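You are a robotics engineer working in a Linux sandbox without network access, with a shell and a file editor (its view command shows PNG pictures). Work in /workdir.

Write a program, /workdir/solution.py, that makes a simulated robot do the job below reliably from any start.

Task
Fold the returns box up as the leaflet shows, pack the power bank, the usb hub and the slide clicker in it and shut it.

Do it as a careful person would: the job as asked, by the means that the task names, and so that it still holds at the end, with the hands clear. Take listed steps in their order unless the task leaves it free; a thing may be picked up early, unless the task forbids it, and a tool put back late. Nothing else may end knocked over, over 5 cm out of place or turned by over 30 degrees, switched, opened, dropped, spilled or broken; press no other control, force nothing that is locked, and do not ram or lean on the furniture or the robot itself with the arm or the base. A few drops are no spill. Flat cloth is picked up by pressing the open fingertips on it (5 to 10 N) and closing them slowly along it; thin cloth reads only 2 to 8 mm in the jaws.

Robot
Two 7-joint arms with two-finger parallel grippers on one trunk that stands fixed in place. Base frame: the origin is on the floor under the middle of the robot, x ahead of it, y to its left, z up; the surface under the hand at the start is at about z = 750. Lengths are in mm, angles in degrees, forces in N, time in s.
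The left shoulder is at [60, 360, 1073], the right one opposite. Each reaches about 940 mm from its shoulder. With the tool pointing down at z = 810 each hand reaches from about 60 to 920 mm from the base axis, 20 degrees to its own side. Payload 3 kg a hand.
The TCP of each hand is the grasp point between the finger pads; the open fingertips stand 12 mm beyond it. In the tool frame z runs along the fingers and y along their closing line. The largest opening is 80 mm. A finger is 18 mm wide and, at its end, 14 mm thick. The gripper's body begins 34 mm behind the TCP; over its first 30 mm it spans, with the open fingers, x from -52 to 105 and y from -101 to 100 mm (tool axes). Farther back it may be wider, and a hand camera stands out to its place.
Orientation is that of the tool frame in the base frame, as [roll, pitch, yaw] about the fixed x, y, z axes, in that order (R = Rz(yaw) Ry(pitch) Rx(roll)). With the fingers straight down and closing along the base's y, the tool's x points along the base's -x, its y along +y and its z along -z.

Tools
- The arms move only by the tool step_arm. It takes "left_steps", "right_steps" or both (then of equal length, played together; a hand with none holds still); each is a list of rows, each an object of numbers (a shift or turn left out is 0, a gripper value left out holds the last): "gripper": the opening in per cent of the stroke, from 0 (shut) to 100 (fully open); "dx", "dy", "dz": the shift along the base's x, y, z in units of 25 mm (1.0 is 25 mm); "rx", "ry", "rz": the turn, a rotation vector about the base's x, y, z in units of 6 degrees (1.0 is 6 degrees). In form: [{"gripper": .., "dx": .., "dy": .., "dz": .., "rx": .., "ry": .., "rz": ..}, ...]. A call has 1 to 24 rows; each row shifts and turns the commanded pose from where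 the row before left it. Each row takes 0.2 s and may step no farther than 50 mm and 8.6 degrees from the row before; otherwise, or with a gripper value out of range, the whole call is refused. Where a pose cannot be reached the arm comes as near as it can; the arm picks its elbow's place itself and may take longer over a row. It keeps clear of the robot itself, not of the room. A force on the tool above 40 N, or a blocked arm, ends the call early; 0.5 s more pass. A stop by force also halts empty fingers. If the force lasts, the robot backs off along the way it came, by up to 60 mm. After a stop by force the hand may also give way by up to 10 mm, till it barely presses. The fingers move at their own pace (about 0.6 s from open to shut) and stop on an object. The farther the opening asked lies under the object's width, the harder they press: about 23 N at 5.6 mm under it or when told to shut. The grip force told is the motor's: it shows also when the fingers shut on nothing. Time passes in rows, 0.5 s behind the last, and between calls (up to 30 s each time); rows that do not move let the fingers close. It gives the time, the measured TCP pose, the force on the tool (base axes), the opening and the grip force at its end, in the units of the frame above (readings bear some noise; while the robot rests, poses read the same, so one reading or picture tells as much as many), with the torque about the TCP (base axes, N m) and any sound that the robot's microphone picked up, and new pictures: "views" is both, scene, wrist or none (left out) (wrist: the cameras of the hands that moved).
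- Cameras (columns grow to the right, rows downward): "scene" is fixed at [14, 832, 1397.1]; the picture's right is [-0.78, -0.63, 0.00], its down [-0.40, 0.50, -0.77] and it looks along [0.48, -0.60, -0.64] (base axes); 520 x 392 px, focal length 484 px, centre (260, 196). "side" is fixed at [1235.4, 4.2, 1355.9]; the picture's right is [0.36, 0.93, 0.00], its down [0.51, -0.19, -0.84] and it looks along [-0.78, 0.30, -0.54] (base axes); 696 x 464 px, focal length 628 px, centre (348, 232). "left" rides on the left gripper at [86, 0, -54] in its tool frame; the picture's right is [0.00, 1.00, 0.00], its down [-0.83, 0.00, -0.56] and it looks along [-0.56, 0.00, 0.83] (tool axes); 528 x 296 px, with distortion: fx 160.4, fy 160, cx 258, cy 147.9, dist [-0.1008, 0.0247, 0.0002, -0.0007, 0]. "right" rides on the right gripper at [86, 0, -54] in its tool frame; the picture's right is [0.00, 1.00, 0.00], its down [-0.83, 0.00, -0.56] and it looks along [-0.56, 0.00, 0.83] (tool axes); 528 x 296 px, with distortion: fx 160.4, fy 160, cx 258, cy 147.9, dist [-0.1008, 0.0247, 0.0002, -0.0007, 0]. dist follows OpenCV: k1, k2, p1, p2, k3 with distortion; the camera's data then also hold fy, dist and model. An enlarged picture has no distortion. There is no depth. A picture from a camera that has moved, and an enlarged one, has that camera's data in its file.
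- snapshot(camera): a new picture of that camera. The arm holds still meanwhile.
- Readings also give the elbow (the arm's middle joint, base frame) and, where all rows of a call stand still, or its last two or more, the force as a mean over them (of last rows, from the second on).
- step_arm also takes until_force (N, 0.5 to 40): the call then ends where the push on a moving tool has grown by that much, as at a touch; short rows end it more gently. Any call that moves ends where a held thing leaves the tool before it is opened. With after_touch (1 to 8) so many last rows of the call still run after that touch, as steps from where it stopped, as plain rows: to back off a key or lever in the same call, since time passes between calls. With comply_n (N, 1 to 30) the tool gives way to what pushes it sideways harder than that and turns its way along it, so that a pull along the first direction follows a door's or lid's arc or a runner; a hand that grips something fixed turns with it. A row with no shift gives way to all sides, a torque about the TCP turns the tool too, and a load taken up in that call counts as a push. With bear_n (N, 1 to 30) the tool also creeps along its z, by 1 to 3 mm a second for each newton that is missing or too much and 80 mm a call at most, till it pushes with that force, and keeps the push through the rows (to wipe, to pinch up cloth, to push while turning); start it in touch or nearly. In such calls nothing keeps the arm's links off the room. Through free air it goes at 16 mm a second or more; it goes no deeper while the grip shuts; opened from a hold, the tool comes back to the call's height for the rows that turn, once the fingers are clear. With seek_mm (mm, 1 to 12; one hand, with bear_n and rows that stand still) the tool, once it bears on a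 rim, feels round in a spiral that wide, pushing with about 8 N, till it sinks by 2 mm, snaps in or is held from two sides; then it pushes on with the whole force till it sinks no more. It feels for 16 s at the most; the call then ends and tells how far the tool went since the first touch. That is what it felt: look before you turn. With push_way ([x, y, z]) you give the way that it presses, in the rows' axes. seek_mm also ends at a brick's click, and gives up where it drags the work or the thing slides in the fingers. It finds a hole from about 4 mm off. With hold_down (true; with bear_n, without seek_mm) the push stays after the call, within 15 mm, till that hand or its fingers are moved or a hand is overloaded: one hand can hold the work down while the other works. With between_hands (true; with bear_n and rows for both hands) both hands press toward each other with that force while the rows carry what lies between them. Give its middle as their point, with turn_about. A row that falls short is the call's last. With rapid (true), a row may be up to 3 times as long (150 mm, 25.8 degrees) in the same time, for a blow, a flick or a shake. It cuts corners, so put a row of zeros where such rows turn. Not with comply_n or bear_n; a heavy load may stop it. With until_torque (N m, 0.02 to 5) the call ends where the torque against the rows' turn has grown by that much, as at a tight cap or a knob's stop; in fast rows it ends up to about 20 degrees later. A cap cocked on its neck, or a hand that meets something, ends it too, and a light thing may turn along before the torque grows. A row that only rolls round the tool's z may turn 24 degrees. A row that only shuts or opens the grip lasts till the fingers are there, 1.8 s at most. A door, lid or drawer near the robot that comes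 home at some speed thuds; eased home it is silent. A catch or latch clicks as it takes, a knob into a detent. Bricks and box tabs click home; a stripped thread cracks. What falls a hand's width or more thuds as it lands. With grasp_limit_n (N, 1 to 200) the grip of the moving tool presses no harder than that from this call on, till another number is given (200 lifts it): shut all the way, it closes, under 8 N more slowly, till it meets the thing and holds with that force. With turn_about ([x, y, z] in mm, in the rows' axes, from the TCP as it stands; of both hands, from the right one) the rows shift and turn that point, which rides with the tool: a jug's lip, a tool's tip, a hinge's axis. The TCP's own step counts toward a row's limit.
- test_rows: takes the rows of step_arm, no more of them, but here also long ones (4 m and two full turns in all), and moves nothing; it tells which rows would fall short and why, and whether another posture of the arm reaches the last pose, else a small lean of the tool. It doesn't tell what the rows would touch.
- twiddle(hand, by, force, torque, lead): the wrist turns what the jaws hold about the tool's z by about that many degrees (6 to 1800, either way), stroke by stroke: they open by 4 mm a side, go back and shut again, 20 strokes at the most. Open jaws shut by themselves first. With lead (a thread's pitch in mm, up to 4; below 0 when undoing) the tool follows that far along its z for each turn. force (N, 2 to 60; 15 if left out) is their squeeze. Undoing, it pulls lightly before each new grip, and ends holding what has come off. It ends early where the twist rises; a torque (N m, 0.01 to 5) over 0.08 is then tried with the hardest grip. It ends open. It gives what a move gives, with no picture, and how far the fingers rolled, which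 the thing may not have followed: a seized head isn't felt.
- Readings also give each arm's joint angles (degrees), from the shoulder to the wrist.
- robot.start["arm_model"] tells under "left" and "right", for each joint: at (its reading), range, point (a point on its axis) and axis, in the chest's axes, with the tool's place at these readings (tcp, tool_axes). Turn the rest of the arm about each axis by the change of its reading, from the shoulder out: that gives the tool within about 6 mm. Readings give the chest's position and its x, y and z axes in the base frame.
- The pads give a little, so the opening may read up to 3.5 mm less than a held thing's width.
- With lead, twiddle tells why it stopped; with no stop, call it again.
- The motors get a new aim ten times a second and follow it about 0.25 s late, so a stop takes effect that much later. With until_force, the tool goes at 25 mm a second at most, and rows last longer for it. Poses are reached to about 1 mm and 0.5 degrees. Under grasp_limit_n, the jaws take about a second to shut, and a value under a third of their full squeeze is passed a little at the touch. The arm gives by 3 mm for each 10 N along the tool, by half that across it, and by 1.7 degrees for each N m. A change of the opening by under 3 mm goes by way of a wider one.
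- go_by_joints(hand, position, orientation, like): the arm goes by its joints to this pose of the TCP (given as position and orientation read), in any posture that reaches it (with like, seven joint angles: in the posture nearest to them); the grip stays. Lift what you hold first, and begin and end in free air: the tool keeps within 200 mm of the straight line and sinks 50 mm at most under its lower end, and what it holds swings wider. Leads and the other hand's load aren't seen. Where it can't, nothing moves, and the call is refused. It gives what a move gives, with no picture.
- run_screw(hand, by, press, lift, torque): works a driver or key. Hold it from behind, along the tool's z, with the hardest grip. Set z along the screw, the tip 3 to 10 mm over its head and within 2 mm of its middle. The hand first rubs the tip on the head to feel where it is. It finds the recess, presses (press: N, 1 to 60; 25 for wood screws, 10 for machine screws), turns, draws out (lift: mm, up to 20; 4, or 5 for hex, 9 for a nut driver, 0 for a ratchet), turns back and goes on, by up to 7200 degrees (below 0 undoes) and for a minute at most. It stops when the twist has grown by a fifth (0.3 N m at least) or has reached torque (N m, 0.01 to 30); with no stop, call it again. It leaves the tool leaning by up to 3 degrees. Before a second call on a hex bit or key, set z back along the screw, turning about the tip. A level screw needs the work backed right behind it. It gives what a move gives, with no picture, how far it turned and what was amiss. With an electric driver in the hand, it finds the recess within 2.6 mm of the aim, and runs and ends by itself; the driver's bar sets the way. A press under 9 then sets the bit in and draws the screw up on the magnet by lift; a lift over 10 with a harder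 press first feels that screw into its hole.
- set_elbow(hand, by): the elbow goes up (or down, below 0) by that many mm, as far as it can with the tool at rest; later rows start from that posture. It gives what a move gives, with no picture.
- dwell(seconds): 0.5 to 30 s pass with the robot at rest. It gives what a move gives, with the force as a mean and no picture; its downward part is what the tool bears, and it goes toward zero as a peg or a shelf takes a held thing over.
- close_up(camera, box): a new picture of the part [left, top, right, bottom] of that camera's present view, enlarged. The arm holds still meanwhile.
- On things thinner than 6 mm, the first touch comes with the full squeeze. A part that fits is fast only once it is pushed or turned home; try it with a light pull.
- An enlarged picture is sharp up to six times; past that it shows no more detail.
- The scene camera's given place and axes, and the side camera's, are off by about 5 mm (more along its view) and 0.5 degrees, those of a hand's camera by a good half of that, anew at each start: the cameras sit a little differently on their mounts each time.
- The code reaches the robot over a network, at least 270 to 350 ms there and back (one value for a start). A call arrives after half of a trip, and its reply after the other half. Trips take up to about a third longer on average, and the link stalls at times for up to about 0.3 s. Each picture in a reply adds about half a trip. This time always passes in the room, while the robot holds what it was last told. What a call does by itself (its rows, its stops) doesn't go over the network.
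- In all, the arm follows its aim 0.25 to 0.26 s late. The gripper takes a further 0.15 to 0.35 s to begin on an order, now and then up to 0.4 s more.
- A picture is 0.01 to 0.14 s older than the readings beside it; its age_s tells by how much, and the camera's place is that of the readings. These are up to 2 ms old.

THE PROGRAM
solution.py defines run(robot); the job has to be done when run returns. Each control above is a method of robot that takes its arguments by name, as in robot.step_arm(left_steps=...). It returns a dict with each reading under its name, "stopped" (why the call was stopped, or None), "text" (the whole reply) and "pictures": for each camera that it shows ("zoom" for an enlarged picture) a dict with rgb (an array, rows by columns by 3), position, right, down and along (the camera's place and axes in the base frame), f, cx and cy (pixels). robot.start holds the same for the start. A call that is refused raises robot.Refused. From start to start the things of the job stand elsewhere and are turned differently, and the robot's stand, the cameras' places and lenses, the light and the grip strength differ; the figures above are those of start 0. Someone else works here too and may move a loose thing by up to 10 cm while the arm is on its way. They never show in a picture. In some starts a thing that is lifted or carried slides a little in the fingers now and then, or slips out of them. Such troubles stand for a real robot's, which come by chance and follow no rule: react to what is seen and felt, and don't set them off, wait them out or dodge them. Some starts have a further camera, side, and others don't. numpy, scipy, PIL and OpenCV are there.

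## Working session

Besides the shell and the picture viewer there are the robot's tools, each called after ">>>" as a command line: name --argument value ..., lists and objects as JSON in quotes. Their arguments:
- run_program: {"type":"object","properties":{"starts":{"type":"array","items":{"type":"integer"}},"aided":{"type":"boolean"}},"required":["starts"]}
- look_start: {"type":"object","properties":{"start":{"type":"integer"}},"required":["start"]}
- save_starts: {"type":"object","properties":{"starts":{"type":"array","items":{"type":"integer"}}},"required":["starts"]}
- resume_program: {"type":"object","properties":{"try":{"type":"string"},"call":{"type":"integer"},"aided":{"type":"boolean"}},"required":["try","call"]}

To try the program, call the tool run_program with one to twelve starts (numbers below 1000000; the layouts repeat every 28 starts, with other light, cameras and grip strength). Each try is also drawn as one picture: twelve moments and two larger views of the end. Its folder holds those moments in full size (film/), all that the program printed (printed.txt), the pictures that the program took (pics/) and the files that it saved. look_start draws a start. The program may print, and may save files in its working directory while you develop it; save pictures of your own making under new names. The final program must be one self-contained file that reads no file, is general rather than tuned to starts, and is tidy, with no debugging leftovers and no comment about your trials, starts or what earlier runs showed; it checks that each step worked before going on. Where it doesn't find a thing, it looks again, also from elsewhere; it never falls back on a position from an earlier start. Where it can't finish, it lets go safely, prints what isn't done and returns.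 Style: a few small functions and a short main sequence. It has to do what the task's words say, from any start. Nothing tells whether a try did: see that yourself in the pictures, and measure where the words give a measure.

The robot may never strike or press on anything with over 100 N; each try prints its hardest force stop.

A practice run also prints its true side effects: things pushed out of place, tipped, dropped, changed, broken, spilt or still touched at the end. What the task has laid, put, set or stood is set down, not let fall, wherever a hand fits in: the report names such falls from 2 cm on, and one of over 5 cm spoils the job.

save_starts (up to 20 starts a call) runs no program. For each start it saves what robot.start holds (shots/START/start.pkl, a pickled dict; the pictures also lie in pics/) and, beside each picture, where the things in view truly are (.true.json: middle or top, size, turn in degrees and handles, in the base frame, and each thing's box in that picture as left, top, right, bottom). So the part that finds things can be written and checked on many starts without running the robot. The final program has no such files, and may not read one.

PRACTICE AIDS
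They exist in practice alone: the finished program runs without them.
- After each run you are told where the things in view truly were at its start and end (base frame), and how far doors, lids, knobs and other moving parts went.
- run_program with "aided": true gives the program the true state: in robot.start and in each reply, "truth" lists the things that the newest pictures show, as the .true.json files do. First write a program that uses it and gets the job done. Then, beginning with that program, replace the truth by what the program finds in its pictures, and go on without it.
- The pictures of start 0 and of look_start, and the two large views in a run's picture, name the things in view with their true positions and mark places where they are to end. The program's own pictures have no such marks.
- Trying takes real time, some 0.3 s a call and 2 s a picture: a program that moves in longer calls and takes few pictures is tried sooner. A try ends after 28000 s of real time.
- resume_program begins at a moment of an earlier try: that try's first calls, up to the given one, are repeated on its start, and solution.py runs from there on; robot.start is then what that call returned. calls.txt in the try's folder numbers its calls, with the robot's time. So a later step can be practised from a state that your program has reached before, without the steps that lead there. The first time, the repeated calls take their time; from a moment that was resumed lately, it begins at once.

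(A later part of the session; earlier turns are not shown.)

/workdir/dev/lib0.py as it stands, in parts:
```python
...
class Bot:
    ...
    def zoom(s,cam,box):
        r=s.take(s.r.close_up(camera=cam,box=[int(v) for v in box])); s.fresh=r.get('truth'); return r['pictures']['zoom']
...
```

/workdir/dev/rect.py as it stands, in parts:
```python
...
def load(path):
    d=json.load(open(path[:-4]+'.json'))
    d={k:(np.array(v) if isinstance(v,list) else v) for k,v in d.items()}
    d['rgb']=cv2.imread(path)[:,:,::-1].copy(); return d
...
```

View /workdir/v/w16.png

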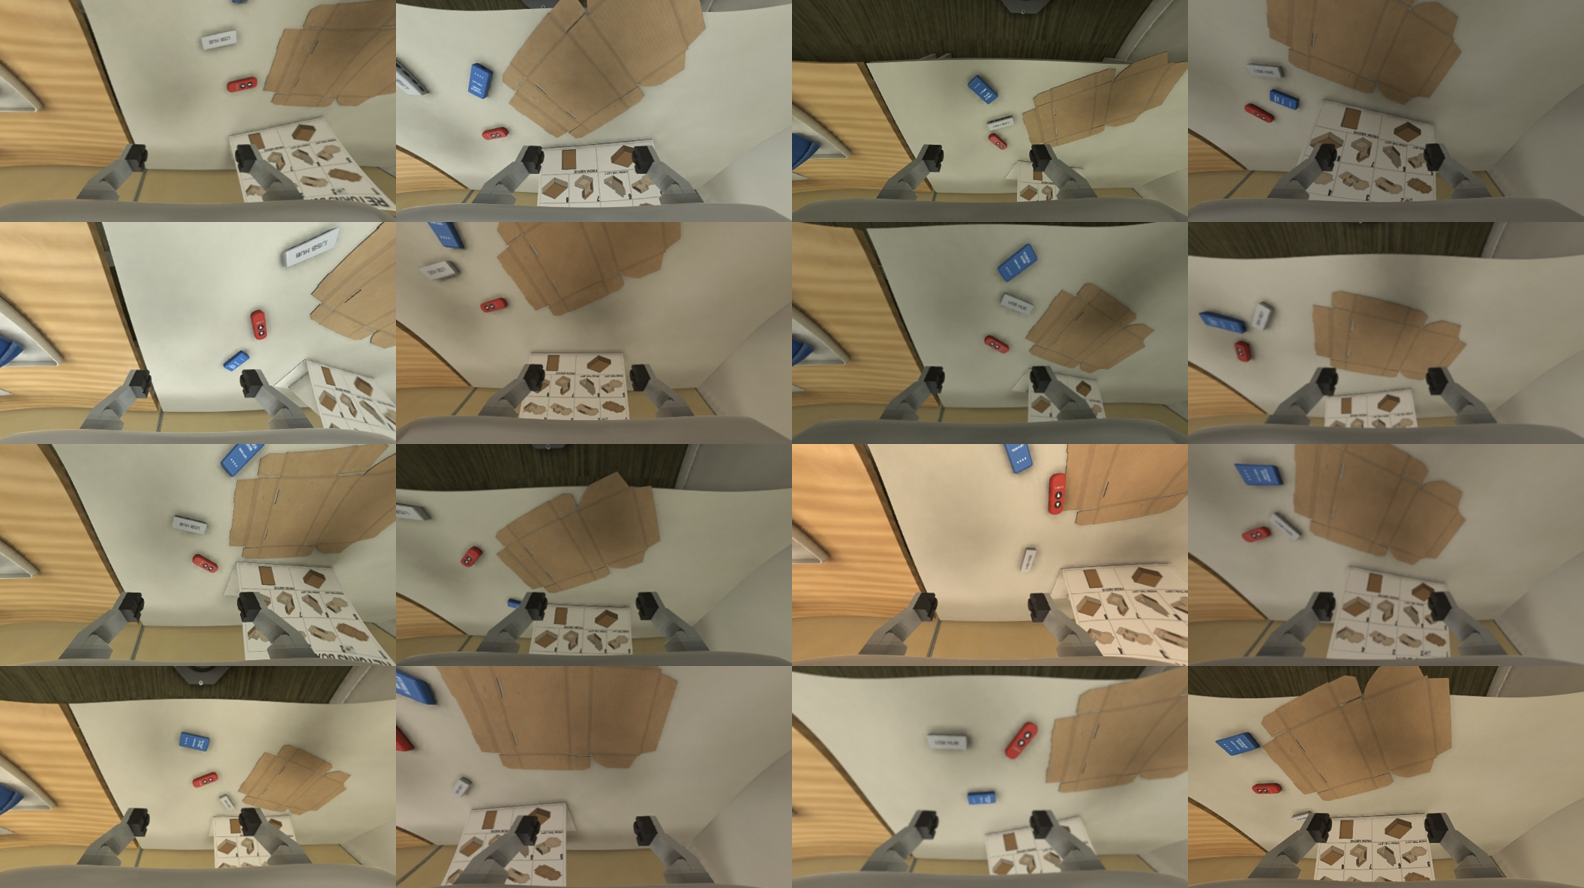

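```bash
cd /workdir && python3 - <<'E'
import json,glob,pickle,numpy as np,cv2
from scipy.spatial.transform import Rotation as R
np.set_printoptions(precision=2,suppress=True,linewidth=200)
def proj(p,P):
    c=(P-np.array(p['position']))@np.array([p['right'],p['down'],p['along']]).T
    return cv2.projectPoints(c.reshape(-1,3),np.zeros(3),np.zeros(3),np.array([[p['f'],0,p['cx']],[0,p.get('fy',p['f']),p['cy']],[0,0,1.]]),np.array(p.get('dist',[0]*5),float))[0].reshape(-1,2)
for s in range(0,28,2):
    st=pickle.load(open(f'shots/{s}/start.pkl','rb'))
    if s==0: print([k for k in st], [k for k in st['pictures']['right']])
    T={}
    for f in glob.glob(f'shots/{s}/pics/*.true.json'):
        for t in json.load(open(f))['things']: T[t['name']]=t
    p=st['pictures']['right']; A=R.from_euler('xyz',st['right_orientation'],degrees=True).as_matrix()
    im=np.log(cv2.blur(p['rgb'].astype(np.float32),(3,3))+1)
    def col(P):
        x,y=proj(p,np.array(P,float))[0]
        return im[int(y),int(x)] if 0<x<528 and 0<y<190 else np.full(3,np.nan)
    tab=np.median(im[20:180,200:330].reshape(-1,3),0)
    def ch(c): c=c-tab; return np.array([c[0]-c[1],c[1]-c[2],c[1]])
    o=[]
    for n in('power bank','usb hub','slide clicker'):
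        t=T[n]; a=np.radians(t['yaw']+(90 if t['size'][1]>t['size'][0] else 0))
        o.append(ch(col(np.array(t['centre'])+[38*np.cos(a),38*np.sin(a),10])))
    b=T['returns box']; a=np.radians(b['yaw'])
    o.append(ch(col(np.array(b['centre'])+[100*np.sin(a),-100*np.cos(a),2])))
    print(s,(np.array(p['position'])-st['right_position'])@A,np.array(p['along'])@A,p['rgb'].shape[:2],p['f'],p['cx'],p['cy'],p['dist'][0],np.exp(tab).round(),*o)
E
python3 -c "
from PIL import Image;import glob,json
for f in sorted(glob.glob('/workdir/runs/*/pics/*zoom*.png')):
    if Image.open(f).size[0]==528: print(f,Image.open(f).size, json.load(open(f[:-4]+'.json')))" | head -3; grep -h close_up runs/00[3-5]*/calls.txt | head -3
```

```text
['stopped', 'text', 'clock', 'left_position', 'left_orientation', 'left_wrist_force', 'left_wrist_torque', 'left_opening', 'left_grasp_force', 'left_joint angles', 'left_elbow', 'right_position', 'right_orientation', 'right_wrist_force', 'right_wrist_torque', 'right_opening', 'right_grasp_force', 'right_joint angles', 'right_elbow', 'chest position', 'chest axes', 'pictures', 'arm_model'] ['position', 'right', 'down', 'along', 'f', 'cx', 'cy', 'fy', 'dist', 'model', 'age_s', 'rgb']
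0 [ 87.   -0.9 -53.9] [-0.56 -0.    0.83] (296, 528) 160.4 258.0 147.9 -0.1008 [144. 135. 118.] [nan nan nan] [-0.03 -0.09  0.09] [ 0.91  0.05 -1.01] [nan nan nan]
2 [ 86.7  -0.9 -53.6] [-0.56 -0.    0.83] (296, 528) 160.4 258.0 147.9 -0.1008 [161. 165. 149.] [-0.48 -0.55 -0.5 ] [nan nan nan] [ 1.    0.05 -1.03] [ 0.16  0.21 -0.32]
4 [ 85.8   0.4 -53.9] [-0.56 -0.    0.83] (296, 528) 160.4 258.0 147.9 -0.1008 [135. 131. 109.] [-0.49 -0.56 -0.43] [-0.04 -0.11  0.28] [nan nan nan] [ 0.14  0.21 -0.08]
6 [ 86.2  -0.9 -54.2] [-0.56 -0.    0.83] (296, 528) 160.4 258.0 147.9 -0.1008 [200. 201. 181.] [nan nan nan] [-0.03 -0.09  0.02] [ 0.83 -0.   -1.06] [ 0.15  0.21 -0.34]
8 [ 86.8   0.7 -54. ] [-0.56 -0.    0.83] (296, 528) 160.4 258.0 147.9 -0.1008 [150. 140. 117.] [nan nan nan] [-0.03 -0.11  0.04] [ 0.94  0.02 -1.01] [ 0.18  0.2  -0.37]
10 [ 86.3  -0.8 -54. ] [-0.56  0.    0.83] (296, 528) 160.4 258.0 147.9 -0.1008 [183. 167. 140.] [nan nan nan] [-0.03 -0.1   0.04] [ 0.92  0.04 -1.05] [ 0.17  0.2  -0.37]
12 [ 86.4   0.6 -54. ] [-0.56 -0.    0.83] (296, 528) 160.4 258.0 147.9 -0.1008 [129. 128. 109.] [-0.42 -0.54 -0.42] [-0.03 -0.09  0.06] [ 0.79 -0.04 -0.75] [ 0.16  0.22 -0.3 ]
14 [ 86.5  -0.6 -53.9] [-0.56  0.    0.83] (296, 528) 160.4 258.0 147.9 -0.1008 [180. 172. 148.] [-0.43 -0.55 -0.45] [-0.03 -0.1   0.04] [ 0.82 -0.02 -0.96] [ 0.16  0.2  -0.27]
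16 [ 85.8   0.6 -54.2] [-0.56 -0.    0.83] (296, 528) 160.4 258.0 147.9 -0.1008 [155. 155. 146.] [-0.44 -0.52 -0.43] [-0.03 -0.08  0.21] [ 0.63  0.   -0.69] [ 0.16  0.21 -0.17]
18 [ 87.   -0.6 -54. ] [-0.56 -0.    0.83] (296, 528) 160.4 258.0 147.9 -0.1008 [166. 155. 134.] [nan nan nan] [nan nan nan] [ 1.    0.06 -1.06] [ 0.17  0.19 -0.3 ]
20 [ 86.    0.5 -53.9] [-0.56  0.    0.83] (296, 528) 160.4 258.0 147.9 -0.1008 [149. 140. 124.] [-0.49 -0.57 -0.44] [-0.03 -0.1   0.13] [ 0.81 -0.03 -0.74] [ 0.16  0.21 -0.23]
22 [ 85.4   0.4 -53.9] [-0.56  0.    0.83] (296, 528) 160.4 258.0 147.9 -0.1008 [185. 176. 147.] [-0.45 -0.54 -0.55] [-0.03 -0.09  0.06] [ 0.83  0.02 -0.86] [ 0.15  0.22 -0.26]
24 [ 86.5  -0.1 -53.7] [-0.56  0.    0.83] (296, 528) 160.4 258.0 147.9 -0.1008 [180. 168. 139.] [-0.35 -0.47 -0.52] [-0.02 -0.1   0.1 ] [ 0.71 -0.04 -0.79] [ 0.16  0.19 -0.26]
26 [ 85.7   0.3 -54. ] [-0.56 -0.    0.83] (296, 528) 160.4 258.0 147.9 -0.1008 [168. 162. 138.] [-0.29 -0.44 -0.43] [-0.02 -0.08 -0.07] [ 0.92  0.01 -0.91] [ 0.17  0.2  -0.28]
/workdir/runs/004_start8/pics/002_zoom.png (528, 296) {'position': [662.0, 136.7, 1079.2], 'right': [-0.0005, 1.0, 0.0039], 'down': [0.9941, 0.0001, 0.1084], 'along': [0.1084, 0.0039, -0.9941], 'f': 253.1, 'cx': 251.9, 'cy': 147.9, 'age_s': 0.033}
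/workdir/runs/004_start8/pics/005_zoom.png (528, 296) {'position': [663.7, 298.8, 1080.0], 'right': [0.0004, 1.0, 0.0016], 'down': [0.9945, -0.0006, 0.105], 'along': [0.105, 0.0015, -0.9945], 'f': 253.1, 'cx': 251.9, 'cy': 147.9, 'age_s': 0.028}
/workdir/runs/004_start8/pics/007_zoom.png (528, 296) {'position': [667.5, 455.9, 1078.4], 'right': [0.0004, 1.0, 0.0015], 'down': [0.9945, -0.0005, 0.1051], 'along': [0.1051, 0.0014, -0.9945], 'f': 253.1, 'cx': 251.9, 'cy': 147.9, 'age_s': 0.034}
2 3.2 s close_up
3 3.7 s close_up
4 4.2 s close_up
```

```bash
cd /workdir
python3 - <<'E'
import json,cv2,numpy as np,glob
# flat blank, rectified, with the assumed outline on top
d=json.load(open('runs/004_start8/pics/005_zoom.json')); im=cv2.imread('runs/004_start8/pics/005_zoom.png')
print(sorted(glob.glob('runs/004_start8/pics/*zoom.png')))
out=[]
for n in('002','005'):
    d=json.load(open(f'runs/004_start8/pics/{n}_zoom.json')); im=cv2.imread(f'runs/004_start8/pics/{n}_zoom.png')
    u,v=np.meshgrid(np.arange(-170,170,.6),np.arange(-200,330,.6),indexing='ij')
    a=np.radians(-1); P=np.stack([704+u*np.cos(a)-v*np.sin(a),194+u*np.sin(a)+v*np.cos(a),753+0*u],-1)-d['position']
    z=P@d['along']; out.append(cv2.remap(im,(d['cx']+d['f']*(P@d['right'])/z).astype('f4'),(d['cy']+d['f']*(P@d['down'])/z).astype('f4'),cv2.INTER_CUBIC))
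cv2.imwrite('v/flat.png',np.vstack(out))
E
```

```text
['runs/004_start8/pics/002_zoom.png', 'runs/004_start8/pics/005_zoom.png', 'runs/004_start8/pics/007_zoom.png', 'runs/004_start8/pics/022_zoom.png', 'runs/004_start8/pics/023_zoom.png', 'runs/004_start8/pics/024_zoom.png']
```

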